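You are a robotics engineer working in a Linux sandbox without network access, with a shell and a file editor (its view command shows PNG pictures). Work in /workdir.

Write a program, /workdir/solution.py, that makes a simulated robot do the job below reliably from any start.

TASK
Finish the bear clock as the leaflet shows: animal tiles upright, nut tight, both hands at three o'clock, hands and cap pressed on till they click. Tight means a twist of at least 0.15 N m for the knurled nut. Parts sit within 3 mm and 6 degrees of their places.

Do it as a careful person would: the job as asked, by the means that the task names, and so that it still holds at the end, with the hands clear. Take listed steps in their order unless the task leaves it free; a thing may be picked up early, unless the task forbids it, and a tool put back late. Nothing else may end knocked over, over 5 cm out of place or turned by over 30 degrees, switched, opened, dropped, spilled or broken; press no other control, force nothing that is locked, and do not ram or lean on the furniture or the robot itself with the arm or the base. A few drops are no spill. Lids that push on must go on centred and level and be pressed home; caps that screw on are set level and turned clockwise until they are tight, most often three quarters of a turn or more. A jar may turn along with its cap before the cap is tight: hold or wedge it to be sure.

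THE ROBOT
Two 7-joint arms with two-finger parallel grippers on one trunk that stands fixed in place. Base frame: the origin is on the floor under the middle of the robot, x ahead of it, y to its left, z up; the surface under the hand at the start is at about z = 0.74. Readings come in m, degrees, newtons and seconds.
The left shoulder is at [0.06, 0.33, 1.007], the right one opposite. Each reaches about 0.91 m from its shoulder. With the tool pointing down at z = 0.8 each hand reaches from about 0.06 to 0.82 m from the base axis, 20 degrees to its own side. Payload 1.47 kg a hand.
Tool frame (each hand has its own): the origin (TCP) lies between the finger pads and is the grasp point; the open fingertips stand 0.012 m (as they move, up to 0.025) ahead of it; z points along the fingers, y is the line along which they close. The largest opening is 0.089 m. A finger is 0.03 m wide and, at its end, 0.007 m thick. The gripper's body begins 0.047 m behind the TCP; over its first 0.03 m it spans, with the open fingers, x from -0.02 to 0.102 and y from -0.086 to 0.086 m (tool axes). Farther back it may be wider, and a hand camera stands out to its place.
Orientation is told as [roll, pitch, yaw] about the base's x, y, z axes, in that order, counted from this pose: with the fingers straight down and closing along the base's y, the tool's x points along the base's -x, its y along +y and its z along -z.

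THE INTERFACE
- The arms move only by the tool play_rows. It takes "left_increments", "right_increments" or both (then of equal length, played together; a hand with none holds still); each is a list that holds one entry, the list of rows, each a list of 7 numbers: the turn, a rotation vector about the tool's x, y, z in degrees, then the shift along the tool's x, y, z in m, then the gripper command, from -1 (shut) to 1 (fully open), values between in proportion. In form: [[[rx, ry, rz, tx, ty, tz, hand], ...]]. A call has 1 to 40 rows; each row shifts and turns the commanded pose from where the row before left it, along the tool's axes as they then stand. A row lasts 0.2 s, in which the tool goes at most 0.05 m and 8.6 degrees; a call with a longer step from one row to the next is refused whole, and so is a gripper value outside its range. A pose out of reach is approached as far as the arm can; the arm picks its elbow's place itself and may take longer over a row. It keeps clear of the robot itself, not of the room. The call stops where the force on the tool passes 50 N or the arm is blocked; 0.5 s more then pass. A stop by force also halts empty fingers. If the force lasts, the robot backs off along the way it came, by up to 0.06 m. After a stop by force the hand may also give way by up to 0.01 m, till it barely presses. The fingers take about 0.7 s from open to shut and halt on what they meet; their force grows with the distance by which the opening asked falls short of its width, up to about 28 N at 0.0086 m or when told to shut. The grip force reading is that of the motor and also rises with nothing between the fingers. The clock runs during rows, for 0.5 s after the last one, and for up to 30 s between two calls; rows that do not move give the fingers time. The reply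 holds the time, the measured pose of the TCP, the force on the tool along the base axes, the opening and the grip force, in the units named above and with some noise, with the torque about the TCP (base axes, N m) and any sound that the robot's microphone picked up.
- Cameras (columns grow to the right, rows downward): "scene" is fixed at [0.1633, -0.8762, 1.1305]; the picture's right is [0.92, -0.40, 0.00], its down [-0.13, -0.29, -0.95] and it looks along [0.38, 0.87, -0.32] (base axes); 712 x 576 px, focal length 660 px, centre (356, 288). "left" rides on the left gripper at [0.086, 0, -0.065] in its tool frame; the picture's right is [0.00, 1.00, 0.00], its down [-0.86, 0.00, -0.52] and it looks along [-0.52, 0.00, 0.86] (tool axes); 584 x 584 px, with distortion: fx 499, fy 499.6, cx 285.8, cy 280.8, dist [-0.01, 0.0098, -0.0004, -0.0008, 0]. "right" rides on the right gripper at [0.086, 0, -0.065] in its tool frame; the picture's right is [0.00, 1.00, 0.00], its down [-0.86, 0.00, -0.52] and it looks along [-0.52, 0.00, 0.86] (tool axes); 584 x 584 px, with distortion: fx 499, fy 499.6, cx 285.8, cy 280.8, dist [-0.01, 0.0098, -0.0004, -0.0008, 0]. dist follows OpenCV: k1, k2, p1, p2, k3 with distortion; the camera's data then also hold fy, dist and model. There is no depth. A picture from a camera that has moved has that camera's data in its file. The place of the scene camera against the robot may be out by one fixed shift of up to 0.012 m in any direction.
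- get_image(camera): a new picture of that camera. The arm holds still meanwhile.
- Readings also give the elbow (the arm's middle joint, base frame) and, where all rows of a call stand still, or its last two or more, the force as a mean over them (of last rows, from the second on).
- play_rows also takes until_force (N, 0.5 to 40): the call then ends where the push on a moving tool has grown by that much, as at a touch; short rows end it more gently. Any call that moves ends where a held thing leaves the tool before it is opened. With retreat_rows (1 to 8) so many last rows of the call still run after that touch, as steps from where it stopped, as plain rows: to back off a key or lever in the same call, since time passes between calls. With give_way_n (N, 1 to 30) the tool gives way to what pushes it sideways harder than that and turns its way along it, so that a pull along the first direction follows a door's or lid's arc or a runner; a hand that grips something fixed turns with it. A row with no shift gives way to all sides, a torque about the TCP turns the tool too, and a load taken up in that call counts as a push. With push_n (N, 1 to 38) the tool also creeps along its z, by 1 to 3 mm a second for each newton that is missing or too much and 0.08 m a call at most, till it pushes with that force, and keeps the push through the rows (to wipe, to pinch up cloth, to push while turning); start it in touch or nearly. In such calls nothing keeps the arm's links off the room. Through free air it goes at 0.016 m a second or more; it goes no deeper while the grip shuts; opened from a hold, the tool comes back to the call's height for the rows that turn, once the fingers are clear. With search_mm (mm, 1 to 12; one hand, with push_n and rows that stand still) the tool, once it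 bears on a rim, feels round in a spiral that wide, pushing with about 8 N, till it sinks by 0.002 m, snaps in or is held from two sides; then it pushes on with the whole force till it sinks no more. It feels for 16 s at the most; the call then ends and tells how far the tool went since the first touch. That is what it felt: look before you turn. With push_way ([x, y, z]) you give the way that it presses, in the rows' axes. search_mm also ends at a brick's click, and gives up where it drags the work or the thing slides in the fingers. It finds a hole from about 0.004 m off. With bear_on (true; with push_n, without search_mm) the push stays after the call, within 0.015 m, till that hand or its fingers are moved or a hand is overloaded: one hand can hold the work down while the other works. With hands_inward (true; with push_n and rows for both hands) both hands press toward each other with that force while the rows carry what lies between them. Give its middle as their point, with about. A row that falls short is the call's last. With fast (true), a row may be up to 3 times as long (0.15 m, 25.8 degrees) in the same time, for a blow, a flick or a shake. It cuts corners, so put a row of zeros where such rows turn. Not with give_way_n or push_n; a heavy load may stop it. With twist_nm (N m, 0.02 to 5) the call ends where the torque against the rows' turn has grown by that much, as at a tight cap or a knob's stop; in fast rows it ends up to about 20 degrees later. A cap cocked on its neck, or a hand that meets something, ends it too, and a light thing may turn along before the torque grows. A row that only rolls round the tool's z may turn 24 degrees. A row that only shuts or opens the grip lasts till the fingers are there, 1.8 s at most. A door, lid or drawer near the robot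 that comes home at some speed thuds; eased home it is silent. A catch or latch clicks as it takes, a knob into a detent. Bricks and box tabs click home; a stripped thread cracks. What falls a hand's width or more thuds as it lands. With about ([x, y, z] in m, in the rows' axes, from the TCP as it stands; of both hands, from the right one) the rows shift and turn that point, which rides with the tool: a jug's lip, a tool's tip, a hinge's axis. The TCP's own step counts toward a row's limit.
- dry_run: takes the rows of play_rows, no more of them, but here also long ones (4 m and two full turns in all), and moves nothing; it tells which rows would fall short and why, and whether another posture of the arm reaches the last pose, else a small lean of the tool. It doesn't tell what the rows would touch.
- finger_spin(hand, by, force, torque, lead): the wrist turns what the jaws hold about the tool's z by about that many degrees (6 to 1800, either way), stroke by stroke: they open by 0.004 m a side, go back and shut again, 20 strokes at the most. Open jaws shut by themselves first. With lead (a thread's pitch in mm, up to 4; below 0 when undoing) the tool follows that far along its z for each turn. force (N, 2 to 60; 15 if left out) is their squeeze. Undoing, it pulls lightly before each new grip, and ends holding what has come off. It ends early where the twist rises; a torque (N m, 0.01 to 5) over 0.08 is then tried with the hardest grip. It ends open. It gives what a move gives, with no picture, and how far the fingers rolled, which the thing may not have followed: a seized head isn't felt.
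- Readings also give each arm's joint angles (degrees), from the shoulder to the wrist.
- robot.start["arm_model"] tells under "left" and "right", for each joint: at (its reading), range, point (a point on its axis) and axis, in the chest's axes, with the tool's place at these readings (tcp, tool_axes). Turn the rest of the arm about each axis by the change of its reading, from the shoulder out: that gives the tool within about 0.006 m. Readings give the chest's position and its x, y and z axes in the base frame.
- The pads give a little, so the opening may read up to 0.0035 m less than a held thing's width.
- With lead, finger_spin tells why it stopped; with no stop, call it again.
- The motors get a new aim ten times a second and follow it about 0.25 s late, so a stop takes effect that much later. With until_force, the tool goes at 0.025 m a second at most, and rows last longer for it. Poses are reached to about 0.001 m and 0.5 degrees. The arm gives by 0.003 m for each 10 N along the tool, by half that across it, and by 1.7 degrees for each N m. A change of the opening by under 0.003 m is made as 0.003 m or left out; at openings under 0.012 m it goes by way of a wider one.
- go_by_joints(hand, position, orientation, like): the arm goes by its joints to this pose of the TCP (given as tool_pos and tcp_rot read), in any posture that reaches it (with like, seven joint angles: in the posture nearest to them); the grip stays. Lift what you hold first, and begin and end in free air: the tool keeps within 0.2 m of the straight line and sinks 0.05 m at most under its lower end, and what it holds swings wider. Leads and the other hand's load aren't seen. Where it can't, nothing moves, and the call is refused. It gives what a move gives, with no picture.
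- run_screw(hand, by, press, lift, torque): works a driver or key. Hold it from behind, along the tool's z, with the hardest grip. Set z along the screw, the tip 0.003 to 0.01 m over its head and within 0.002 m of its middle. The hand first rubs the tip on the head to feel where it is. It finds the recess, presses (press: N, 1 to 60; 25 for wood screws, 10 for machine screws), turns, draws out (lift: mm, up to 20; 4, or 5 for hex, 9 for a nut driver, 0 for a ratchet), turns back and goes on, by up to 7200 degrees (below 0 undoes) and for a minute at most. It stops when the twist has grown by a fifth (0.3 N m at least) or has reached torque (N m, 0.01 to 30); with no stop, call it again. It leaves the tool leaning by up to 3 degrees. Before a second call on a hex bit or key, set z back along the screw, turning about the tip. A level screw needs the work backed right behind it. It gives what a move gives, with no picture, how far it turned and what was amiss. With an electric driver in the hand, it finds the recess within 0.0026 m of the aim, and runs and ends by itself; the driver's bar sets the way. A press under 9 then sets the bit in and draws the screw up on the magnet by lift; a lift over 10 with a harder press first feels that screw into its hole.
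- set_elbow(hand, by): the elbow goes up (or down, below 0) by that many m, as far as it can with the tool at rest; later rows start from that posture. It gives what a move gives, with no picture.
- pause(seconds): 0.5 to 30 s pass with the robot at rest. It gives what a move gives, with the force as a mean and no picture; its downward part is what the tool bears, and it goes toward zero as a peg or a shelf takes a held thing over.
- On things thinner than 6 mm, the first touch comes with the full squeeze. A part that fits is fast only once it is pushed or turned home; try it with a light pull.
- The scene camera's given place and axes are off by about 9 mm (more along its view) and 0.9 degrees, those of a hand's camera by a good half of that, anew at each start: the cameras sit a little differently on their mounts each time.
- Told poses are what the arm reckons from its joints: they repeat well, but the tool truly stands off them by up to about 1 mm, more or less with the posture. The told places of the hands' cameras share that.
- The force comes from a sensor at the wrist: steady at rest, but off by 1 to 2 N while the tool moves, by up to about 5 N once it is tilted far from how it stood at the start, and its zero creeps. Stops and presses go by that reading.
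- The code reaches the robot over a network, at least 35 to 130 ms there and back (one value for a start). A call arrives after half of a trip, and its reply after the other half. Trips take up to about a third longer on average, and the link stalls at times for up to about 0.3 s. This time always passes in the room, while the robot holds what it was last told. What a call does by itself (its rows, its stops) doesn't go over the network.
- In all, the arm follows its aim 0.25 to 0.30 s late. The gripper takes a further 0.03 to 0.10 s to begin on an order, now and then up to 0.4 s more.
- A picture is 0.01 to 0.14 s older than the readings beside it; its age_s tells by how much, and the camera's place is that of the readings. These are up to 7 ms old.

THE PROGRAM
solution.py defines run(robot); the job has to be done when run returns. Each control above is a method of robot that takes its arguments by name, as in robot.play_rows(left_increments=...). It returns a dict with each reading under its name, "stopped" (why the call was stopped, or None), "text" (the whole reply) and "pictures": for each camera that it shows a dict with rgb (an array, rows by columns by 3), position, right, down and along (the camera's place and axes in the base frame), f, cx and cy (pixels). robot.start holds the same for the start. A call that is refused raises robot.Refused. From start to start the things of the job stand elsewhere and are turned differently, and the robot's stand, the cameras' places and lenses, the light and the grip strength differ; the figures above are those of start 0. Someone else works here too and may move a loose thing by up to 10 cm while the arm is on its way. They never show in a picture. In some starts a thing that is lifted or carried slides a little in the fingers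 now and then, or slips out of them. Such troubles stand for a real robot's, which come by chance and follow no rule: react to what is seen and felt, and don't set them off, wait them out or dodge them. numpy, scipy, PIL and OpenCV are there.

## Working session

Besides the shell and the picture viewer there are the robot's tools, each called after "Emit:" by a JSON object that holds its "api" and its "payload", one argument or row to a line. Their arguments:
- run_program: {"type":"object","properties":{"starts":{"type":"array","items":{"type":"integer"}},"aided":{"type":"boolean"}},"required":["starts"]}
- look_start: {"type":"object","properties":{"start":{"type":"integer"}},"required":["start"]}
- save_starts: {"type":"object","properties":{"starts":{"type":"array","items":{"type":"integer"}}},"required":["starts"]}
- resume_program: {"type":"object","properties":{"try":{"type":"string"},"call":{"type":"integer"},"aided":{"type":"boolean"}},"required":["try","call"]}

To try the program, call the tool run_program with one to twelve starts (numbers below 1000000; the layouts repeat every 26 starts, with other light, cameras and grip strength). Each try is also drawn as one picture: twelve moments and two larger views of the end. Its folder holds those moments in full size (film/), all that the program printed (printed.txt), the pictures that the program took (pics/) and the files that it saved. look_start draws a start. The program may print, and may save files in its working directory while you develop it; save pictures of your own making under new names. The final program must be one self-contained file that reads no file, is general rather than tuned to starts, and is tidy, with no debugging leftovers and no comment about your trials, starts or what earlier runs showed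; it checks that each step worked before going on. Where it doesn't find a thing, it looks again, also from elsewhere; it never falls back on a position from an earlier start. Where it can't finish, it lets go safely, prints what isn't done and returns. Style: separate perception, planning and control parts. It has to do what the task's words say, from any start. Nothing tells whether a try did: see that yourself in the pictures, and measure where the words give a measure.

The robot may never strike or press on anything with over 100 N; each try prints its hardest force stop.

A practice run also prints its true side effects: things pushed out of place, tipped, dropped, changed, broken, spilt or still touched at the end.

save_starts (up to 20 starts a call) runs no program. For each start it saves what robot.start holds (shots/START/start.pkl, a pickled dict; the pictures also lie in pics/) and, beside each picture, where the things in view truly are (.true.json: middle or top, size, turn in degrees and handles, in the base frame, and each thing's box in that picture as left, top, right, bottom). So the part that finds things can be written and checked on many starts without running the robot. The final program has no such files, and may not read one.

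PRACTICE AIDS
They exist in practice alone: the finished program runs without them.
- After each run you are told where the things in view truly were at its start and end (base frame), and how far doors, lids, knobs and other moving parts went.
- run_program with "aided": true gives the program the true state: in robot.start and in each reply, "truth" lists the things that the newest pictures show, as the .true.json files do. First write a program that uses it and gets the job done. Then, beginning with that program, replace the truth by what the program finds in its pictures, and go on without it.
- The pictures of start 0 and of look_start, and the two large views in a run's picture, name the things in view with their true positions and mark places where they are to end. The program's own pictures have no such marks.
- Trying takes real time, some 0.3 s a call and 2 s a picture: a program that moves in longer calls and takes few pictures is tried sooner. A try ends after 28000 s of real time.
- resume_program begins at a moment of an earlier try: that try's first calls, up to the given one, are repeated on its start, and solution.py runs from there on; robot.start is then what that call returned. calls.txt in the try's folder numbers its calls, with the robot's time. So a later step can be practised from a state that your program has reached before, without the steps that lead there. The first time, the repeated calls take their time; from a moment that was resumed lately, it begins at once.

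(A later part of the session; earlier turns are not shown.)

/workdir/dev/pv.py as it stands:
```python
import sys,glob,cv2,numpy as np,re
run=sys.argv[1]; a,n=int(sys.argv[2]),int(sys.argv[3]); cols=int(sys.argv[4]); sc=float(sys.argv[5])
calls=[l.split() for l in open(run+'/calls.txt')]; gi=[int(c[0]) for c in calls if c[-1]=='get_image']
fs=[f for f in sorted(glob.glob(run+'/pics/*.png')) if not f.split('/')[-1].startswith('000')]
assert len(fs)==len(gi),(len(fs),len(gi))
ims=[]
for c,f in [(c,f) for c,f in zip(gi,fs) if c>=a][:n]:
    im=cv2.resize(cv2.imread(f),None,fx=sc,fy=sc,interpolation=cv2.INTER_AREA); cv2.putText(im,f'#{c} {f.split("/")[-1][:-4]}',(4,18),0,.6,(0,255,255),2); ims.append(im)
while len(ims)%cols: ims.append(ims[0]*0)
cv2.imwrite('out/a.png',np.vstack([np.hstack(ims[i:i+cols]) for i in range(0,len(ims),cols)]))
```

```bash
cd /workdir; cat dev/src/30_planning.py
```

```text
# ======================================================================================
# Planning
# ======================================================================================

# ---- The arm's reach and bulk ---------------------------------------------------------

class Kinematics:
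    """One arm's chain. Postures are planned with the third joint at zero, which keeps the elbow up."""

    def __init__(self, model, chest):
        self.zero = np.radians(model["at"])
        self.points = apply(chest, model["point"])
        self.axes = unit(np.array(model["axis"], float) @ chest[:3, :3].T)
        self.tool = chest @ frame(model["tcp"], Rotation.from_matrix(np.array(model["tool_axes"]).T).as_matrix())
        self.shoulder = self.points[1]

    def forward(self, postures):
        """Tool poses, joint places and joint axes for rows of joint angles."""
        angles = np.radians(postures) - self.zero
        moved = np.tile(np.eye(4), (len(angles), 1, 1))
        points, axes = [], []
        for point, axis, angle in zip(self.points, self.axes, angles.T):
            points.append(moved[:, :3, :3] @ point + moved[:, :3, 3])
            axes.append(moved[:, :3, :3] @ axis)
            moved[:, :3, :3] = moved[:, :3, :3] @ Rotation.from_rotvec(np.outer(angle, axis)).as_matrix()
            moved[:, :3, 3] = points[-1] - moved[:, :3, :3] @ point
        return moved @ self.tool, np.stack(points, 1), np.stack(axes, 1)

    def inverse(self, poses):
        """Joint angles for tool poses, and which of the poses they reach."""
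        wrist = poses[:, :3, 3] - 0.25 * poses[:, :3, 2] - self.shoulder
        postures = np.tile([0.0, 20, 0, 100, 0, 75, 0], (len(poses), 1))
        postures[:, 0] = np.degrees(np.arctan2(wrist[:, 1], wrist[:, 0])) * np.sign(self.axes[0, 2])
        tools, _, axes = self.forward(postures)
        rest = tools[:, :3, :3].transpose(0, 2, 1) @ poses[:, :3, :3]
        roll = np.degrees(np.arctan2(rest[:, 1, 0] - rest[:, 0, 1], rest[:, 0, 0] + rest[:, 1, 1]))
        postures[:, 6] = roll * np.sum(axes[:, 6] * tools[:, :3, 2], 1)
        free = [0, 1, 3, 4, 5, 6]
        for _ in range(20):
            tools, points, axes = self.forward(postures)
            twist = Rotation.from_matrix(poses[:, :3, :3] @ tools[:, :3, :3].transpose(0, 2, 1)).as_rotvec()
            error = np.concatenate([poses[:, :3, 3] - tools[:, :3, 3], 0.3 * twist], 1)
            slopes = np.concatenate([np.cross(axes, tools[:, None, :3, 3] - points), 0.3 * axes], 2)[:, free]
            damped = slopes @ slopes.transpose(0, 2, 1) + 1e-4 * np.eye(6)
            step = np.linalg.solve(damped, slopes @ error[..., None])[..., 0]
            postures[:, free] += np.degrees(step) / np.maximum(1, 2 * np.abs(step).max(1, keepdims=True))
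            postures[:, 3] = np.maximum(postures[:, 3], 25)
        return wrap(postures), np.linalg.norm(error, axis=1) < 0.0005

    def strain(self, poses):
        """Postures for tool poses, and a cost that grows toward a straight elbow or wrist and the roll's ends."""
        postures, reached = self.inverse(poses)
        elbow, swivel, wrist, roll = postures[:, 3], np.abs(postures[:, 4]), postures[:, 5], np.abs(postures[:, 6])
        excess = np.stack([(55 - elbow) / 23, (elbow - 150) / 20, (swivel - 60) / 50, (30 - wrist) / 18,
                           (wrist - 140) / 20, (roll - 110) / 45], 1).clip(0)
        return postures, np.where(reached & (excess.max(1) < 1), (excess ** 2).sum(1), np.inf)

    def clearance(self, postures, opening, obstacles, load=()):
        """The least gap between the obstacles and the arm, its gripper and what that holds."""
        tools, joints, _ = self.forward(postures)
        forearm = joints[:, 3:4] + (joints[:, 5:6] - joints[:, 3:4]) * np.linspace(0, 1, 5)[:, None]
        forearm_gap = distance_to(obstacles, forearm).min(1) - 0.075
        return np.minimum(gripper_clearance(tools, opening, obstacles, load), forearm_gap)


def gripper_clearance(tools, opening, obstacles, load=()):
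    balls = np.array([*gripper_balls(opening), *((*point, 0) for point in load)])
    centres = np.einsum("nij,kj->nki", tools[:, :3, :3], balls[:, :3]) + tools[:, None, :3, 3]
    return (distance_to(obstacles, centres) - balls[:, 3]).min(1)


def load_points(kind, held):
    """Points, in the tool's frame, that stand for a held part."""
    points = []
    for box in part_boxes(kind, np.eye(4), 0):
        points += product(*(np.linspace(a, b, 2 + int((b - a) / 0.015)) for a, b in zip(box.low, box.high)))
    return apply(held, points)


def gripper_balls(opening):
    """Balls (x, y, z, radius) that enclose the gripper: tightly at the fingertips, amply farther back."""
    tip, inner = fingertip_reach(opening), opening / 2
    finger = [(x, inner + y, tip - back, 0) for x in np.linspace(-PAD_HALF_WIDTH, PAD_HALF_WIDTH, 5)
              for y, back in ((0, 0), (0.007, 0), (0.007, 0.008))]
    finger += [(x, inner + 0.005, tip - back, 0.009) for x in (-0.008, 0.008) for back in (0.016, 0.028)]
    finger += [(x, inner + 0.012, -0.023, 0.014) for x in (-0.007, 0.007)]
    finger += [(0, inner + 0.024, -0.050, 0.028), (0, 0.030, -0.080, 0.034)]
    body = [(0, 0, -0.115, 0.052), (0, 0, -0.165, 0.055), (0, 0, -0.225, 0.060), (0.092, 0, -0.081, 0.031),
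            (0.060, 0, -0.110, 0.025), (-0.045, 0, -0.088, 0.027), (-0.045, 0, -0.112, 0.027)]
    return [*finger, *((x, -y, z, radius) for x, y, z, radius in finger), *body]


def rest_pose(side):
    """Where an arm waits; side is 1 for the left one and -1 for the right."""
    return tool_pose((0.32, 0.34 * side, TABLE_Z + 0.29), 0, 0)


def rest_space(side):
    return Box(rest_pose(side) @ frame(rotation=turn("x", 180)), (-0.4, -0.09, -0.04), (0.13, 0.09, 0.5), 0.05)


def tool_pose(position, heading, tilt):
    """Fingers down with the camera toward `heading`; a positive tilt leans the fingers toward the camera."""
    return frame(position, turn("z", heading) @ turn("y", -tilt) @ np.diag([1.0, -1.0, -1.0]))


def untilted(tool):
    return tool_pose(tool[:3, 3], np.degrees(np.arctan2(tool[0, 1], -tool[1, 1])), 0)


# ---- Routes ---------------------------------------------------------------------------

def plan_route(chain, start, goal, opening, obstacles, load=()):
    """Postures that lead from the tool pose start to goal, as low as the obstacles allow, or None."""
    ends, reached = chain.inverse(np.array([start, goal]))
    if not reached[1]:
        return None
    margin = min(0.018, chain.clearance(ends, opening, obstacles, load).min() - 0.002)
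    levels = TABLE_Z + np.array([0.0, 0.10, 0.13, 0.17, 0.22, 0.32])
    for tilt, pull, level in product((1.0, 0.4), (0.0, 0.10, 0.20), levels):
        rise, fall = (shifted(between(untilted(end), end, tilt), z=max(0, level - end[2, 3])) for end in (start, goal))
        detour = [shifted(rise, -pull), shifted(fall, -pull)] if pull else []
        for corners in ([rise, *detour], [*detour, fall], [rise, *detour, fall]):
            postures, reached = chain.inverse(np.array([*corners, goal]))
            path = [ends[0]]
            for posture in postures:
                if np.abs(posture - path[-1]).max() > 0.01:
                    path.append(posture)
            steps = [np.linspace(a, b, 2 + int(np.abs(b - a).max() / 1.5)) for a, b in zip(path, path[1:])]
            swept = np.concatenate([ends, *steps])
            if reached.all() and chain.clearance(swept, opening, obstacles, load).min() >= margin:
                return path[1:]
    return None


def plan_carry(chain, start, goal, opening, obstacles, load):
    """Tool poses, one per row, that carry a load slowly and low along a straight line, or None."""
    ends, _ = chain.inverse(np.array([start, goal]))
    count = 2 + int(max(gap_between(start, goal) / 0.02, np.abs(ends[1] - ends[0]).max() / 6))
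    poses = chain.forward(np.linspace(*ends, count))[0]
    poses[:, :2, 3] = np.linspace(start[:2, 3], goal[:2, 3], count)
    levels = min(start[2, 3], goal[2, 3]) + np.arange(0, 0.15, 0.004)
    gaps = []
    for level in levels:
        poses[:, 2, 3] = level
        gaps.append(gripper_clearance(poses, opening, obstacles, load))
    tight = np.array(gaps) < np.minimum(0.012, gaps[-1] - 0.002)
    lowest = np.where(tight, levels[:, None] + 0.004, levels[0]).max(0)
    apart = np.abs(np.arange(count)[:, None] - np.arange(count))
    poses[:, 2, 3] = (lowest - 0.012 * np.maximum(apart - 1, 0)).max(1)
    postures, strain = chain.strain(poses)
    if not np.isfinite(strain).all() or chain.clearance(postures, opening, obstacles, load).min() < 0.004:
        return None
    first = shifted(start, z=max(0, poses[0, 2, 3] - start[2, 3]))
    last = shifted(goal, z=max(0, poses[-1, 2, 3] - goal[2, 3]))
    corners = [start, first, first, *poses[1:-1], last, last, goal, goal]
    return [pose for a, b in zip(corners, corners[1:]) for pose in paced(a, b, 0.025, 8.4)]


def plan_viewpoint(chain, obstacles, target, distance, heading, tilt):
    """A tool pose near the wished heading and tilt whose camera looks at the target, or None.

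    The heading counts from the direction in which the arm reaches out.
    """
    outward = np.degrees(np.arctan2(*(np.asarray(target) - chain.shoulder)[1::-1]))
    poses, costs = [], []
    for more_heading in range(-60, 61, 15):
        for more_tilt in range(-30, 21, 10):
            pose = tool_pose((0, 0, 0), outward + heading + more_heading, tilt + more_tilt)
            poses.append(shifted(pose, *(target - apply(pose, CAMERA_PLACE + distance * CAMERA_VIEW))))
            costs.append((more_heading / 30) ** 2 + (more_tilt / 15) ** 2)
    postures, strain = chain.strain(np.array(poses))
    costs = np.where(chain.clearance(postures, FULL_OPENING, obstacles) > 0.025, costs + 2 * strain, np.inf)
    return poses[int(costs.argmin())] if np.isfinite(costs.min()) else None


# ---- Grasps ---------------------------------------------------------------------------

HOVER = 0.045                                    # height over a grasp from which the camera checks it
JAW_PLAY = 0.011                                 # how much wider than a part the fingers open
GRIP_HEIGHT = {                                  # of the fingertips over a part's foot
    "tile": 0.0058, "rosette": 0.0025, "nut": 0.003, "hand": 0.0038, "cap": 0.003}
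ANY_TILT = (0, 10, 20, 27, 33, 38, 42, 46, 52, -10, -20)

# The arm takes the part with the tool at `grasp` in the part's frame, and carries it to the pose `target`.
Transfer = namedtuple("Transfer", "arm part grasp target cost")


def cheapest(plans):
    return min(filter(None, plans), key=lambda plan: plan.cost, default=None)


def grasp_pose(kind, heading, tilt, tip_height, along_pad):
    """The tool with the lowest corners of its pads tip_height over the origin's level, which lies under along_pad."""
    pose = tool_pose((0, 0, 0), heading, tilt)
    tip = fingertip_reach(kind.width)
    middle = apply(pose, (along_pad, 0, tip))
    lowest = apply(pose, (-PAD_HALF_WIDTH * np.sign(tilt), 0, tip))
    return shifted(pose, -middle[0], -middle[1], tip_height - lowest[2])


def grasp_choices(kind, tilts, tip_height, skews=(0,)):
    """Grasps on an upright part, and a cost for each. With no skew the pads lie flat on it."""
    grasps, costs = [], []
    for heading, skew, tilt in product(np.arange(kind.flats[0], 360, kind.flats[1]), skews, tilts):
        grasps.append(grasp_pose(kind, heading + skew, tilt, tip_height, -0.9 * PAD_HALF_WIDTH * np.tanh(tilt / 20)))
        blade_hidden = (1 - np.cos(np.radians(heading))) / 4 + abs(np.sin(np.radians(heading))) if kind.blade else 0
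        costs.append((tilt / (35 if tilt > 0 else 15)) ** 2 + abs(skew) / 10 + blade_hidden)
    return np.array(grasps), np.array(costs)


def centred_between_pads(kind, held, opening):
    """A part's pose in the tool once the closing pads have centred it and, if they got that far, squared it."""
    if kind.shape in ("tile", "rosette", "hand") and opening < kind.width + 0.0015:
        across = np.degrees(np.arctan2(held[1, 1], held[1, 0]))
        held = held @ flat_pose(0, 0, 0, wrap(across - kind.flats[0], kind.flats[1]))
    return shifted(held, y=-held[1, 3])


def jaw_opening(kind, grasp):
    """How wide the fingers open for a grasp."""
    across = np.abs(grasp[:2, 1]).sum() if kind.shape == "tile" else 1.0
    return kind.width * (0.3 + 0.7 * across) + JAW_PLAY


def rate_poses(chain, poses, opening, obstacles):
    """The cost of lowering the tool to each pose, with the roll it takes; infinite where that cannot be done."""
    _, first, repeats = np.unique(np.round(poses.reshape(len(poses), -1), 5) + 0.0, axis=0,
                                  return_index=True, return_inverse=True)
    poses = poses[first]
    postures, costs = chain.strain(poses)
    fit = np.flatnonzero(np.isfinite(costs))
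    if len(fit):
        above, strain = chain.strain(np.array([shifted(pose, z=HOVER + 0.015) for pose in poses[fit]]))
        gaps = [chain.clearance(postures[fit] + share * (above - postures[fit]), opening, obstacles)
                for share in (0, 0.15, 0.5, 1)]
        cramped = np.clip(1 - gaps[1] / 0.009, 0, 1)
        costs[fit] += np.where(np.min(gaps, 0) > 0.0004, 0.3 * strain + 3 * cramped ** 2, np.inf)
    return costs[repeats.ravel()], postures[repeats.ravel(), 6]


def plan_transfer(arms, scene, part, targets, grasps, awkward):
    """The cheapest way for one arm to carry a part to one of the target poses by one of the grasps, or None."""
    plans, tools = [], part.pose @ grasps
    opening = max(jaw_opening(part.kind, grasp) for grasp in grasps)
    for arm in arms:
        obstacles = [*scene.obstacles(apart_from=part), arm.keep_out]
        pick, pick_roll = rate_poses(arm.chain, tools, opening, obstacles)
        for tried in scene.tried:
            pick += [2 * (gap_between(tried, tool) < 0.01 and angle_between(tried, tool) < 25) for tool in tools]
        usable = np.flatnonzero(np.isfinite(pick))
        if not len(usable):
            continue
        places = (np.array(targets)[:, None] @ grasps[usable]).reshape(-1, 4, 4)
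        place, place_roll = (values.reshape(len(targets), -1)
                             for values in rate_poses(arm.chain, places, opening, obstacles))
        costs = (pick + awkward)[usable] + place + np.abs(place_roll - pick_roll[usable]) / 600
        target, grasp = np.unravel_index(costs.argmin(), costs.shape)
        cost, grasp = costs.min() + 3 * gap_between(part.pose, targets[target]), grasps[usable[grasp]]
        if np.isfinite(cost):
            way_there = plan_route(arm.chain, arm.rest, shifted(part.pose @ grasp, z=HOVER), opening, obstacles)
            plans.append(Transfer(arm, part, grasp, targets[target], cost if way_there else cost + 5))
    return cheapest(plans)


def plan_seating(arms, scene, part, step):
    """A transfer straight to the part's seat. What is screwed or pressed on needs an upright tool."""
    kind = step.kind
    targets = [scene.clock @ step.seat @ flat_pose(0, 0, 0, yaw) for yaw in np.arange(0, 360, kind.symmetry or 15)]
    tilts = ANY_TILT if kind.shape in ("tile", "rosette") else (0,)
    return plan_transfer(arms, scene, part, targets, *grasp_choices(kind, tilts, GRIP_HEIGHT[kind.shape]))


def free_spot(scene, kind, near, apart_from=None):
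    """The place on the bare table, near a wished one, that has room for a part and the fingers round it."""
    x, y = scene.middle
    spots = grid(np.arange(x - ROOM_BEHIND + 0.07, x + 0.1, 0.01), np.arange(y - 0.35, y + 0.35, 0.01))
    spots = at_height(spots, TABLE_Z).reshape(-1, 3)
    room = distance_to(scene.obstacles(apart_from)[1:], spots + (0, 0, MM))
    wanted = max(0.055, kind.blade + 0.015)
    return spots[np.argmin(np.linalg.norm(spots[:, :2] - near, axis=1) + 20 * np.maximum(wanted - room, 0))]


def plan_staging(arms, scene, part, step):
    """A transfer to a place on the table from which the part can be seated, or None."""
    kind, plans = part.kind, []
    spot = free_spot(scene, kind, (scene.clock[0, 3] - 0.22, 0), part)
    others = replace(scene, loose=[other for other in scene.loose if other is not part])
    tip_height = min(GRIP_HEIGHT[kind.shape], 0.0038) if lies_on_table(part.pose) else GRIP_HEIGHT[kind.shape] + 0.001
    square, skewed = (grasp_choices(kind, ANY_TILT, tip_height, skews) for skews in ((0,), range(-36, 37, 6)))
    for yaw in np.arange(0, kind.symmetry or 1, 45):
        staged = part._replace(pose=flat_pose(*spot, yaw))
        second = plan_seating(arms, others, staged, step)
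        targets = [staged.pose @ flat_pose(0, 0, 0, more) for more in np.arange(0, 360, kind.symmetry or 15)]
        first = second and (plan_transfer(arms, scene, part, targets, *square)
                            or plan_transfer(arms, scene, part, targets, *skewed))
        if first:
            plans.append(first._replace(cost=first.cost + second.cost))
    return cheapest(plans)


def plan_righting(arms, scene, part):
    """A transfer that tips a fallen part so far that it topples from face to side, or from its side onto its foot."""
    kind, spot = part.kind, middle_of(part)[:2]
    under = frame((*spot, max(apply(part.pose, cloud_of(kind))[:, 2].min(), scene.surface_at(spot))))
    if lean_of(part.pose) < 135:
        headings, along_pad = [np.degrees(np.arctan2(part.pose[1, 2], part.pose[0, 2]))], -0.009
        tilts = ((0, 56), (-10, 48), (10, 61), (20, 61))
    else:
        headings, along_pad = yaw_of(part.pose) + np.arange(kind.flats[0], 360, kind.flats[1]), 0.0
        tilts = ((-17, 61),)
    for first, last in tilts:
        plans = []
        for arm, heading in product(arms, headings):
            places = [free_spot(scene, kind, (ahead, 0.7 * arm.rest[1, 3]), part) for ahead in (0.52, 0.62, 0.72)]
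            grasp = inverse(part.pose) @ under @ grasp_pose(kind, heading, first, 0.0015, along_pad)
            targets = [frame(place) @ grasp_pose(kind, outward, last, 0.0015, along_pad) @ inverse(grasp)
                       for place, outward in product(places, range(-90, 91, 15))]
            targets = [max(target, resting(kind, target, TABLE_Z), key=lambda pose: pose[2, 3]) for target in targets]
            plans.append(plan_transfer([arm], scene, part, targets, grasp[None], 0))
        if any(plans):
            return cheapest(plans)
    return None


def plan_step(arms, scene, step):
    """The next transfer for a step, and whether it ends in the seat; (None, False) if there is none."""
    parts = [part for part in scene.loose if part.kind is step.kind]
    for part in parts:
        if has_fallen_over(part.pose):
            return plan_righting(arms, scene, part), False
    direct = cheapest(plan_seating(arms, scene, part, step) for part in parts)
    if direct and scene.is_threaded(step.kind, direct.part.pose):
        return direct, True
    if direct and lean_of(direct.part.pose) > 4:
        direct = None
    if direct and direct.cost < 3.5:
        return direct, True
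    staging = cheapest(plan_staging(arms, scene, part, step) for part in parts)
    if direct and (staging is None or direct.cost < staging.cost + 1):
        return direct, True
    return staging, False
```

View /workdir/runs/048_start2037/film.png

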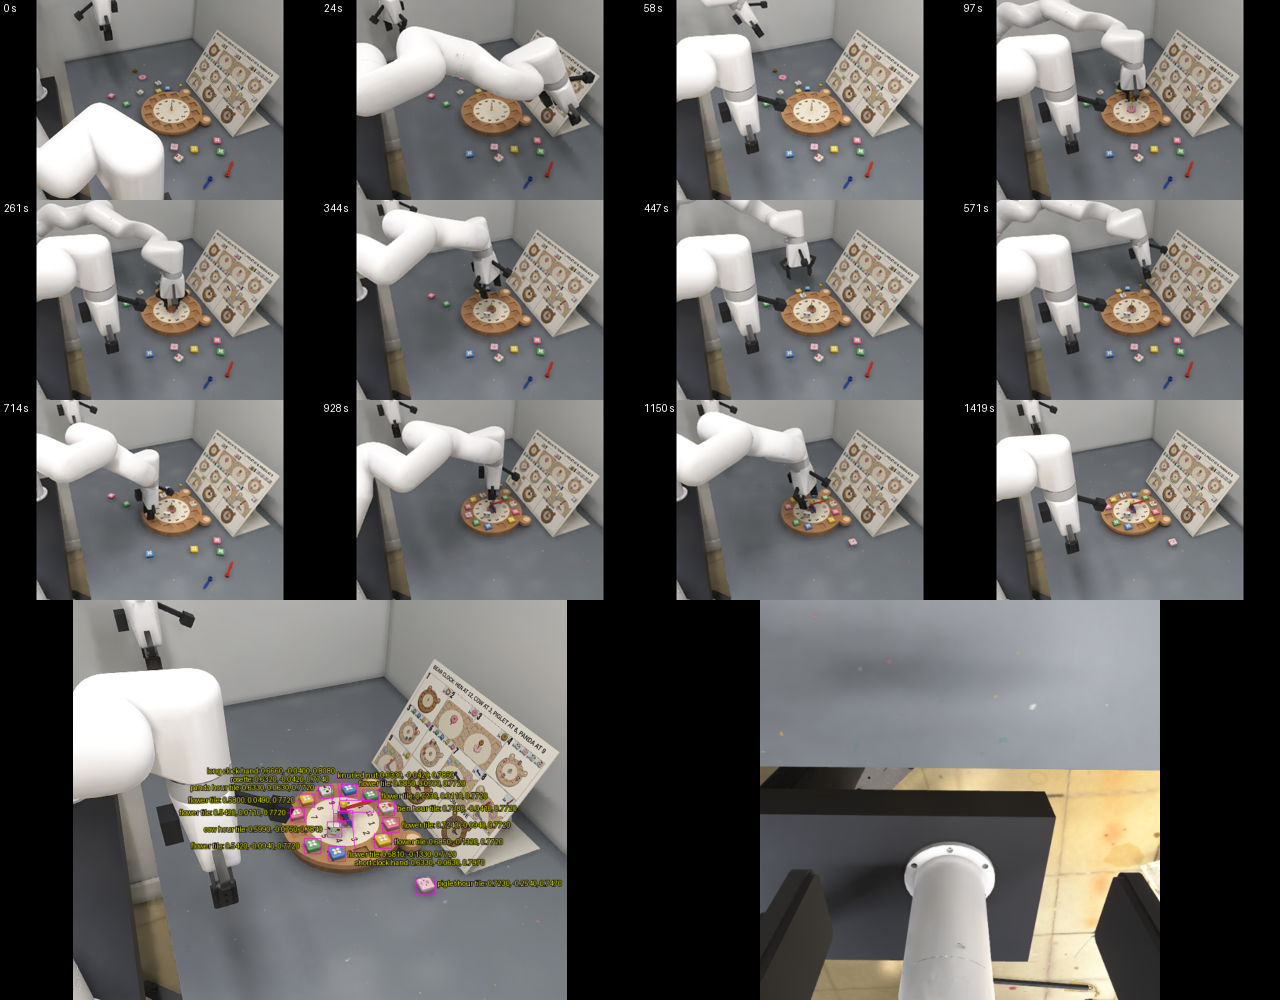

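```bash
cd /workdir; awk '{printf "%s:%s:%s ", $1,$2,substr($4,1,6)} NR%12==0{print ""}' runs/048_start2037/calls.txt | sed -e 's/go_by_/J/g; s/get_im/IMG/g; s/play_r/R/g'
```

```text
1:1.1:J 2:2.6:J 3:3.6:J 4:5.3:J 5:8.6:J 6:8.7:IMG 7:12.0:J 8:12.1:IMG 9:15.4:J 10:15.5:IMG 11:18.8:J 12:18.9:IMG 
13:22.2:J 14:22.3:IMG 15:24.4:J 16:24.5:IMG 17:26.5:J 18:26.6:IMG 19:28.4:J 20:32.2:J 21:32.3:IMG 22:35.5:J 23:35.6:IMG 24:38.9:J 
25:39.0:IMG 26:42.3:J 27:42.4:IMG 28:45.9:J 29:45.9:IMG 30:47.9:J 31:48.0:IMG 32:50.0:J 33:50.1:IMG 34:58.4:R 35:61.2:J 36:61.2:IMG 
37:63.0:R 38:64.4:R 39:65.4:R 40:70.3:R 41:70.4:IMG 42:71.9:R 43:77.9:R 44:78.9:R 45:80.1:R 46:80.2:IMG 47:81.3:R 48:82.5:J 
49:86.4:J 50:86.4:IMG 51:88.1:R 52:89.5:R 53:91.1:R 54:96.9:R 55:96.9:IMG 56:98.0:R 57:102.9:R 58:164.0:finger 59:224.5:finger 60:225.6:R 
61:260.9:finger 62:261.9:R 63:263.1:R 64:263.2:IMG 65:264.4:R 66:265.8:J 67:265.9:IMG 68:267.7:R 69:269.1:R 70:270.1:R 71:277.9:R 72:278.0:IMG 
73:279.0:R 74:280.6:R 75:281.6:R 76:282.8:R 77:282.9:IMG 78:284.4:R 79:287.2:J 80:290.7:J 81:290.8:IMG 82:293.5:R 83:294.9:R 84:295.9:R 
85:301.2:R 86:302.2:R 87:303.4:R 88:304.8:R 89:306.8:J 90:306.9:IMG 91:308.3:J 92:308.4:IMG 93:318.2:J 94:318.3:IMG 95:320.7:J 96:320.8:IMG 
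97:323.2:J 98:323.3:IMG 99:331.8:J 100:331.9:IMG 101:344.3:J 102:344.3:IMG 103:353.1:J 104:353.1:IMG 105:355.6:J 106:355.7:IMG 107:358.1:J 108:358.2:IMG 
109:367.8:J 110:367.9:IMG 111:380.4:J 112:380.5:IMG 113:382.9:J 114:383.0:IMG 115:385.5:J 116:385.6:IMG 117:396.1:J 118:396.1:IMG 119:409.2:J 120:409.2:IMG 
121:411.8:J 122:411.9:IMG 123:414.4:J 124:414.5:IMG 125:424.2:J 126:424.3:IMG 127:431.0:R 128:433.5:J 129:435.3:J 130:435.4:IMG 131:447.2:J 132:447.3:IMG 
133:449.9:J 134:449.9:IMG 135:452.5:J 136:452.6:IMG 137:461.8:J 138:461.9:IMG 139:472.8:J 140:472.9:IMG 141:484.1:J 142:484.1:IMG 143:486.4:J 144:486.5:IMG 
145:488.7:J 146:488.8:IMG 147:496.6:J 148:496.6:IMG 149:506.8:J 150:506.9:IMG 151:517.8:J 152:517.9:IMG 153:520.6:J 154:520.6:IMG 155:523.3:J 156:523.4:IMG 
157:530.4:J 158:532.9:J 159:533.0:IMG 160:540.9:J 161:541.0:IMG 162:543.1:J 163:543.2:IMG 164:545.3:J 165:545.4:IMG 166:551.9:J 167:552.0:IMG 168:559.4:J 
169:562.0:J 170:562.1:IMG 171:568.7:J 172:568.8:IMG 173:571.1:J 174:571.2:IMG 175:573.5:J 176:573.6:IMG 177:580.4:J 178:580.5:IMG 179:591.3:J 180:591.4:IMG 
181:594.4:J 182:594.5:IMG 183:597.5:J 184:597.5:IMG 185:604.2:J 186:606.0:J 187:606.0:IMG 188:616.6:J 189:616.7:IMG 190:628.3:J 191:628.3:IMG 192:638.2:J 
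193:640.0:J 194:640.1:IMG 195:650.0:J 196:650.1:IMG 197:661.3:J 198:661.4:IMG 199:671.1:J 200:671.2:IMG 201:677.5:R 202:679.3:J 203:682.5:J 204:682.5:IMG 
205:684.3:R 206:685.7:R 207:686.7:R 208:693.8:R 209:693.9:IMG 210:694.9:R 211:696.5:R 212:697.5:R 213:698.7:R 214:698.8:IMG 215:701.2:J 216:701.2:IMG 
217:703.1:R 218:704.5:R 219:705.5:R 220:710.0:R 221:710.0:IMG 222:711.1:R 223:713.0:R 224:714.2:R 225:715.5:R 226:715.5:IMG 227:718.3:J 228:718.4:IMG 
229:720.6:R 230:722.1:R 231:723.3:R 232:726.8:R 233:726.8:IMG 234:728.1:R 235:729.7:R 236:730.7:R 237:731.9:R 238:732.0:IMG 239:734.2:J 240:734.3:IMG 
241:736.6:R 242:738.0:R 243:739.1:R 244:742.1:R 245:742.2:IMG 246:743.3:R 247:745.2:R 248:746.2:R 249:747.4:R 250:747.5:IMG 251:750.7:J 252:750.7:IMG 
253:752.5:R 254:753.9:R 255:755.1:R 256:758.4:R 257:758.5:IMG 258:759.6:R 259:761.5:R 260:762.6:R 261:763.8:R 262:763.8:IMG 263:765.5:R 264:767.6:J 
265:769.7:J 266:769.8:IMG 267:771.7:R 268:773.1:R 269:774.1:R 270:778.0:R 271:778.1:IMG 272:779.1:R 273:780.8:R 274:781.8:R 275:783.0:R 276:783.0:IMG 
277:785.8:J 278:789.0:J 279:789.0:IMG 280:791.6:R 281:793.0:R 282:794.0:R 283:797.9:R 284:797.9:IMG 285:799.0:R 286:800.6:R 287:801.6:R 288:802.8:R 
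289:802.9:IMG 290:804.9:J 291:805.0:IMG 292:806.9:R 293:808.3:R 294:809.3:R 295:812.6:R 296:812.7:IMG 297:813.7:R 298:815.7:R 299:816.7:R 300:817.9:R 
301:818.0:IMG 302:820.6:J 303:823.4:J 304:823.5:IMG 305:825.2:R 306:826.6:R 307:827.6:R 308:830.5:R 309:830.6:IMG 310:831.6:R 311:833.5:R 312:834.5:R 
313:835.8:R 314:835.8:IMG 315:838.7:J 316:841.3:J 317:841.4:IMG 318:843.6:R 319:845.0:R 320:846.2:R 321:851.4:R 322:851.4:IMG 323:852.7:R 324:854.5:R 
325:855.9:R 326:857.1:R 327:857.1:IMG 328:858.3:R 329:860.7:J 330:860.8:IMG 331:863.0:R 332:864.4:R 333:865.5:R 334:871.0:R 335:871.0:IMG 336:872.1:R 
337:875.3:R 338:881.6:R 339:882.6:R 340:883.8:R 341:883.9:IMG 342:885.3:R 343:886.3:R 344:888.9:R 345:889.0:IMG 346:891.0:R 347:891.8:R 348:893.4:R 
349:894.2:R 350:895.2:R 351:896.2:R 352:896.2:IMG 353:900.0:J 354:900.0:IMG 355:902.3:R 356:903.7:R 357:904.7:R 358:910.2:R 359:910.3:IMG 360:911.5:R 
361:914.0:R 362:915.1:R 363:916.3:R 364:916.4:IMG 365:917.8:R 366:918.8:R 367:921.2:R 368:921.3:IMG 369:923.4:R 370:924.2:R 371:925.2:R 372:926.2:R 
373:926.3:IMG 374:928.4:R 375:930.9:J 376:933.7:J 377:933.8:IMG 378:935.6:R 379:937.0:R 380:938.0:R 381:943.5:R 382:943.6:IMG 383:946.8:R 384:947.8:R 
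385:949.0:R 386:950.5:R 387:952.7:J 388:952.8:IMG 389:956.2:J 390:956.2:IMG 391:958.9:J 392:959.0:IMG 393:961.6:J 394:961.7:IMG 395:965.5:R 396:966.8:J 
397:966.9:IMG 398:968.6:R 399:970.0:R 400:971.2:R 401:975.3:R 402:975.4:IMG 403:976.5:R 404:978.3:R 405:979.9:R 406:980.7:R 407:981.7:R 408:982.9:R 
409:983.0:IMG 410:984.3:R 411:987.2:J 412:987.3:IMG 413:988.6:J 414:988.7:IMG 415:997.7:J 416:997.7:IMG 417:1000.3:J 418:1000.3:IMG 419:1002.9:J 420:1003.0:IMG 
421:1010.1:R 422:1012.6:J 423:1014.9:J 424:1015.0:IMG 425:1016.1:R 426:1017.5:R 427:1018.5:R 428:1023.6:R 429:1023.7:IMG 430:1026.9:R 431:1027.9:R 432:1029.1:R 
433:1030.4:R 434:1033.5:J 435:1033.6:IMG 436:1041.5:J 437:1041.6:IMG 438:1044.1:J 439:1044.2:IMG 440:1046.6:J 441:1046.7:IMG 442:1052.5:R 443:1056.8:J 444:1056.9:IMG 
445:1058.0:R 446:1059.4:R 447:1060.4:R 448:1069.2:R 449:1070.3:R 450:1070.4:IMG 451:1073.6:R 452:1074.6:R 453:1075.8:R 454:1077.0:R 455:1079.1:J 456:1082.5:J 
457:1082.6:IMG 458:1091.2:J 459:1091.2:IMG 460:1101.1:J 461:1101.1:IMG 462:1103.7:J 463:1103.8:IMG 464:1106.4:J 465:1106.4:IMG 466:1113.9:J 467:1114.0:IMG 468:1122.2:J 
469:1122.3:IMG 470:1130.2:J 471:1130.3:IMG 472:1132.4:J 473:1132.5:IMG 474:1134.6:J 475:1134.7:IMG 476:1140.2:J 477:1140.3:IMG 478:1150.2:J 479:1150.2:IMG 480:1152.8:J 
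481:1152.8:IMG 482:1155.4:J 483:1155.5:IMG 484:1163.4:J 485:1163.5:IMG 486:1173.2:J 487:1173.3:IMG 488:1179.0:J 489:1179.0:IMG 490:1181.8:J 491:1181.9:IMG 492:1183.8:J 
493:1183.9:IMG 494:1187.5:J 495:1187.6:IMG 496:1196.1:J 497:1196.2:IMG 498:1207.7:J 499:1207.8:IMG 500:1216.4:J 501:1216.4:IMG 502:1227.0:J 503:1227.1:IMG 504:1236.9:J 
505:1236.9:IMG 506:1239.5:J 507:1239.6:IMG 508:1242.1:J 509:1242.2:IMG 510:1248.3:J 511:1248.4:IMG 512:1259.6:J 513:1259.7:IMG 514:1262.7:J 515:1262.8:IMG 516:1265.8:J 
517:1265.8:IMG 518:1272.9:J 519:1273.0:IMG 520:1282.7:J 521:1282.8:IMG 522:1293.7:J 523:1293.8:IMG 524:1296.5:J 525:1296.5:IMG 526:1299.2:J 527:1299.3:IMG 528:1305.0:J 
529:1307.8:J 530:1307.9:IMG 531:1316.1:J 532:1316.2:IMG 533:1318.5:J 534:1318.6:IMG 535:1320.9:J 536:1321.0:IMG 537:1327.4:J 538:1327.5:IMG 539:1337.5:J 540:1337.5:IMG 
541:1340.0:J 542:1340.1:IMG 543:1342.6:J 544:1342.6:IMG 545:1350.2:J 546:1350.3:IMG 547:1360.5:J 548:1360.5:IMG 549:1363.3:J 550:1363.3:IMG 551:1366.0:J 552:1366.1:IMG 
553:1373.6:J 554:1373.7:IMG 555:1382.7:J 556:1382.8:IMG 557:1392.9:J 558:1393.0:IMG 559:1402.4:J 560:1402.5:IMG 561:1410.9:J 562:1411.0:IMG 563:1411.3:IMG 564:1413.8:J 
565:1413.9:IMG 566:1416.5:J 567:1416.6:IMG 568:1419.2:J 
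```

```bash
cd /workdir; sed -n 310,430p dev/src/20_perception.py
```

```text
def read_face(view, place, reach=8):
    """The tile whose face best matches the picture near a place (the pose of a foot)."""
    size = FACE_GRID.shape[0]
    xy = grid(*[np.arange(-(size // 2) - reach, size // 2 + reach + 1) * FACE_CELL] * 2)
    blur = max(0.3, 0.5 * FACE_CELL * view.pixels_per_metre(place[:3, 3]))
    pixels = view.project(apply(place, at_height(xy, MARK_HEIGHT)))
    logs = log_colour(sample(cv2.GaussianBlur(view.rgb, None, blur), pixels))
    windows = np.lib.stride_tricks.sliding_window_view(logs, (size, size), axis=(0, 1))[..., FACE_MASK]
    labels, patterns = face_patterns()
    scores = normalised(windows.reshape(-1, *windows.shape[2:])) @ patterns.T
    spot, label = np.unravel_index(scores.argmax(), scores.shape)
    x, y = (np.array(divmod(spot, 2 * reach + 1)) - reach) * FACE_CELL
    kind, yaw = labels[label]
    return Sighting(kind, place @ flat_pose(x, y, 0, yaw), float(scores.max()))


def search_outline(view, mask, kind, place, reach, lie=None):
    """The pose near a place at which a part's outline best encloses its colour in `mask`.

    The part stands on its foot, unless `lie` gives another pose on the place.
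    """
    period, lie = (max(kind.symmetry, 1), frame((-0.4 * kind.blade, 0, 0))) if lie is None else (180, lie)
    best = Sighting(kind, place, -1.0)
    shifts = at_height(grid(*[np.arange(-reach, reach + 1e-6, 0.0012)] * 2).reshape(-1, 2), 0)
    moved = view.project(apply(place, shifts)) - view.project(place[:3, 3])
    band = 0.0016 * view.pixels_per_metre(place[:3, 3])
    for yaw in np.arange(0, period, 4):
        pose = place @ flat_pose(0, 0, 0, yaw) @ lie
        outline, _ = part_contours(kind, apply(inverse(pose), view.eye))
        pixels, normals = view.trace(outline, pose)
        pixels = pixels + moved[:, None]
        scores = (sample(mask, pixels - band * normals) - sample(mask, pixels + band * normals)).mean(1)
        if scores.max() > best.quality:
            best = Sighting(kind, shifted(pose, *(place[:3, :3] @ shifts[scores.argmax()])), float(scores.max()))
    return best


def fit_part(view, kind, guess, spread, reach=0.0015, axes=None):
    """A part's exact pose near a guess, with the share of its edges that were found.

    The spread is told in the base frame's axes, unless others are given.
    """
    shown = replace(kind, marks=()) if kind.marks and has_fallen_over(guess) else kind

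    def match(pose, pixels):
        return match_edges(view, joined(*part_contours(shown, apply(inverse(pose), view.eye))), pose, pixels)

    axes = frame((0, 0, kind.height / 2), guess[:3, :3].T) if axes is None else axes
    first = max(2.5, reach * view.pixels_per_metre(guess[:3, 3]))
    return Sighting(kind, *align(view, guess, match, spread, np.geomspace(first, 1.5, 4), axes))


def share_in_sight(view, part):
    outline, _ = part_contours(part.kind, apply(inverse(part.pose), view.eye))
    return view.sees(apply(part.pose, outline.points)).mean()


def best_fit(view, kind, guesses, spread, **options):
    """Of the fits from several guesses, the one that most edges speak for."""
    fits = [fit_part(view, kind, guess, spread, **options) for guess in guesses]
    return max(fits, key=lambda fit: (fit.quality - 0.55) * (0.3 + share_in_sight(view, fit)))


def fit_in_seat(view, kind, seat):
    turns = {"hand": range(-90, 91, 6), "nut": (-10, 0, 10)}.get(kind.shape, (0,))
    return best_fit(view, kind, [seat @ flat_pose(0, 0, 0, yaw) for yaw in turns], (2, 2, 2, 1, 1, 8))


RESTING = (3, 3, 0.2, 0.1, 0.1, 8)               # spread of a part that lies on a known surface
TIPPED = (3, 3, 0.5, 2, 2, 8)                    # of one that has fallen over there
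ASLANT = (4, 4, 4, 8, 8, 8)                      # of one that may lie anyhow
NEARBY = ((0, 0), *circle(0.0025, 6))            # shifts that allow for the two arms' seeing things a little apart


def peaks_of(image, size, least):
    smooth = cv2.GaussianBlur(cv2.blur(image, (size, size)), None, 2)
    spots = np.argwhere((smooth >= cv2.dilate(smooth, np.ones((size, size)))) & (smooth > least))
    kept = []
    for spot in spots:
        if all(np.linalg.norm(spot - other) > size for other in kept):
            kept.append(spot)
    return [tuple(spot) for spot in kept]


def find_parts(view, xs, ys, free):
    """All parts that lie on the table within the ranges xs, ys. `free` tells which points show bare table."""
    cell = 0.0015
    points = at_height(grid(np.arange(*xs, cell), np.arange(*ys, cell)), TABLE_Z + 0.009)
    seen = view.sees(points) & free(points)
    if seen.sum() < 400:
        return []
    logs = log_colour(cv2.GaussianBlur(view.rgb, None, 0.7))
    top = sample(logs, view.project(points))
    table = np.median(top[seen], 0)
    top = np.where(seen[..., None], top, table)
    light = cv2.medianBlur(np.clip(40 * top.mean(-1), 0, 255).astype(np.uint8), 41) / 40
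    tint = chroma(top - table)
    striking = np.maximum(np.clip((np.linalg.norm(tint, axis=-1) - 0.15) / 0.1, 0, 1),
                          np.clip((top.mean(-1) - light - 0.12) / 0.15, 0, 1)).astype(np.float32)
    found = []

    def accept(sighting):
        sighting = fit_part(view, sighting.kind, sighting.pose, RESTING)
        if sighting.quality > 0.5 and share_in_sight(view, sighting) > 0.85:
            found.append(sighting)

    def unclaimed(point):
        return not any(hidden_by(part_boxes(s.kind, s.pose), view.eye, point[None])[0] for s in found)

    for spot in peaks_of(striking, 15, 0.45):
        face = read_face(view, frame(toward_eye(view, points[spot], TABLE_Z + 0.011) * (1, 1, 0) + (0, 0, TABLE_Z)))
        if face.quality > 0.6 and unclaimed(points[spot]):
            accept(face)
    for kind in FITTINGS:
        mask = likeness(chroma(logs - table), kind)
        size = int((0.6 * kind.blade or kind.width) / cell) | 1
        for spot in peaks_of(likeness(tint, kind), size, 0.1 if kind.blade else 0.4):
            if unclaimed(points[spot]):
                middle = toward_eye(view, points[spot], TABLE_Z + (0.003 if kind.blade else kind.height / 2))
```

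```bash
cd /workdir; python dev/pv.py runs/048_start2037 77 16 4 0.6
```

```text
(no output)
```

View /workdir/out/a.png

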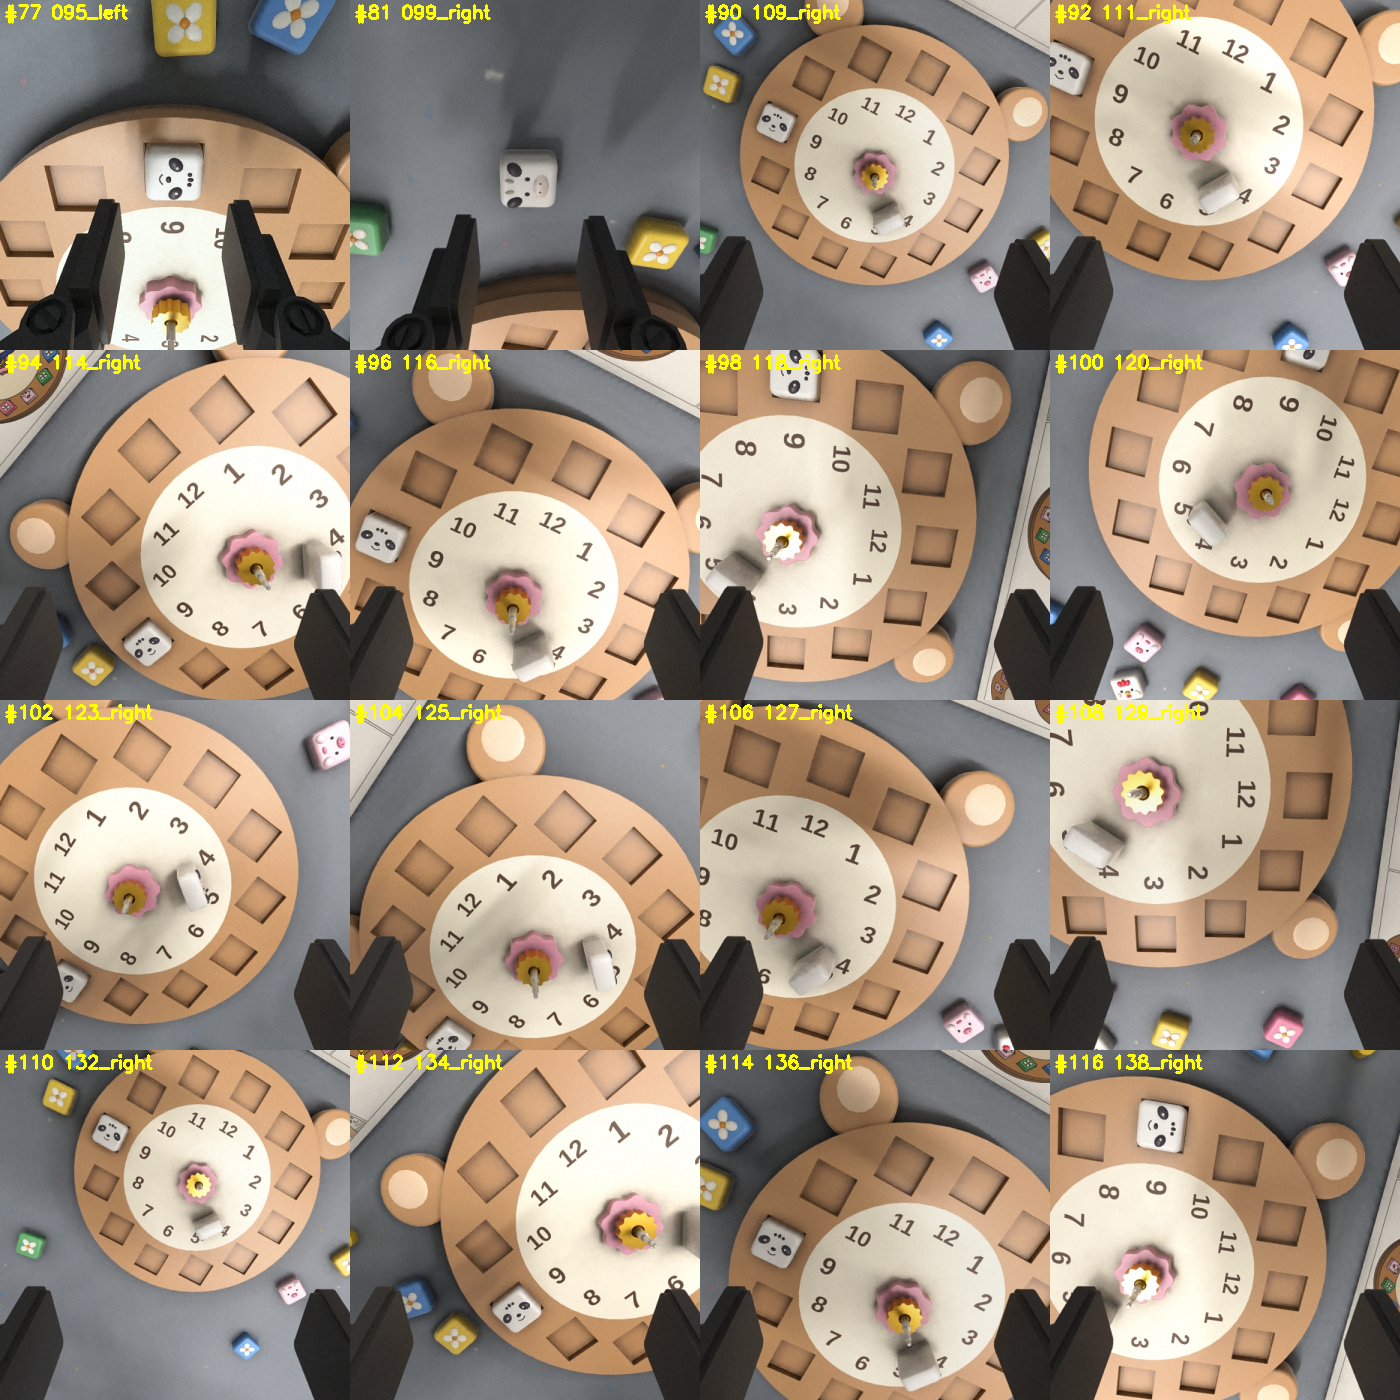

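```bash
cd /workdir; python dev/pv.py runs/048_start2037 373 24 6 0.42
```

```text
(no output)
```

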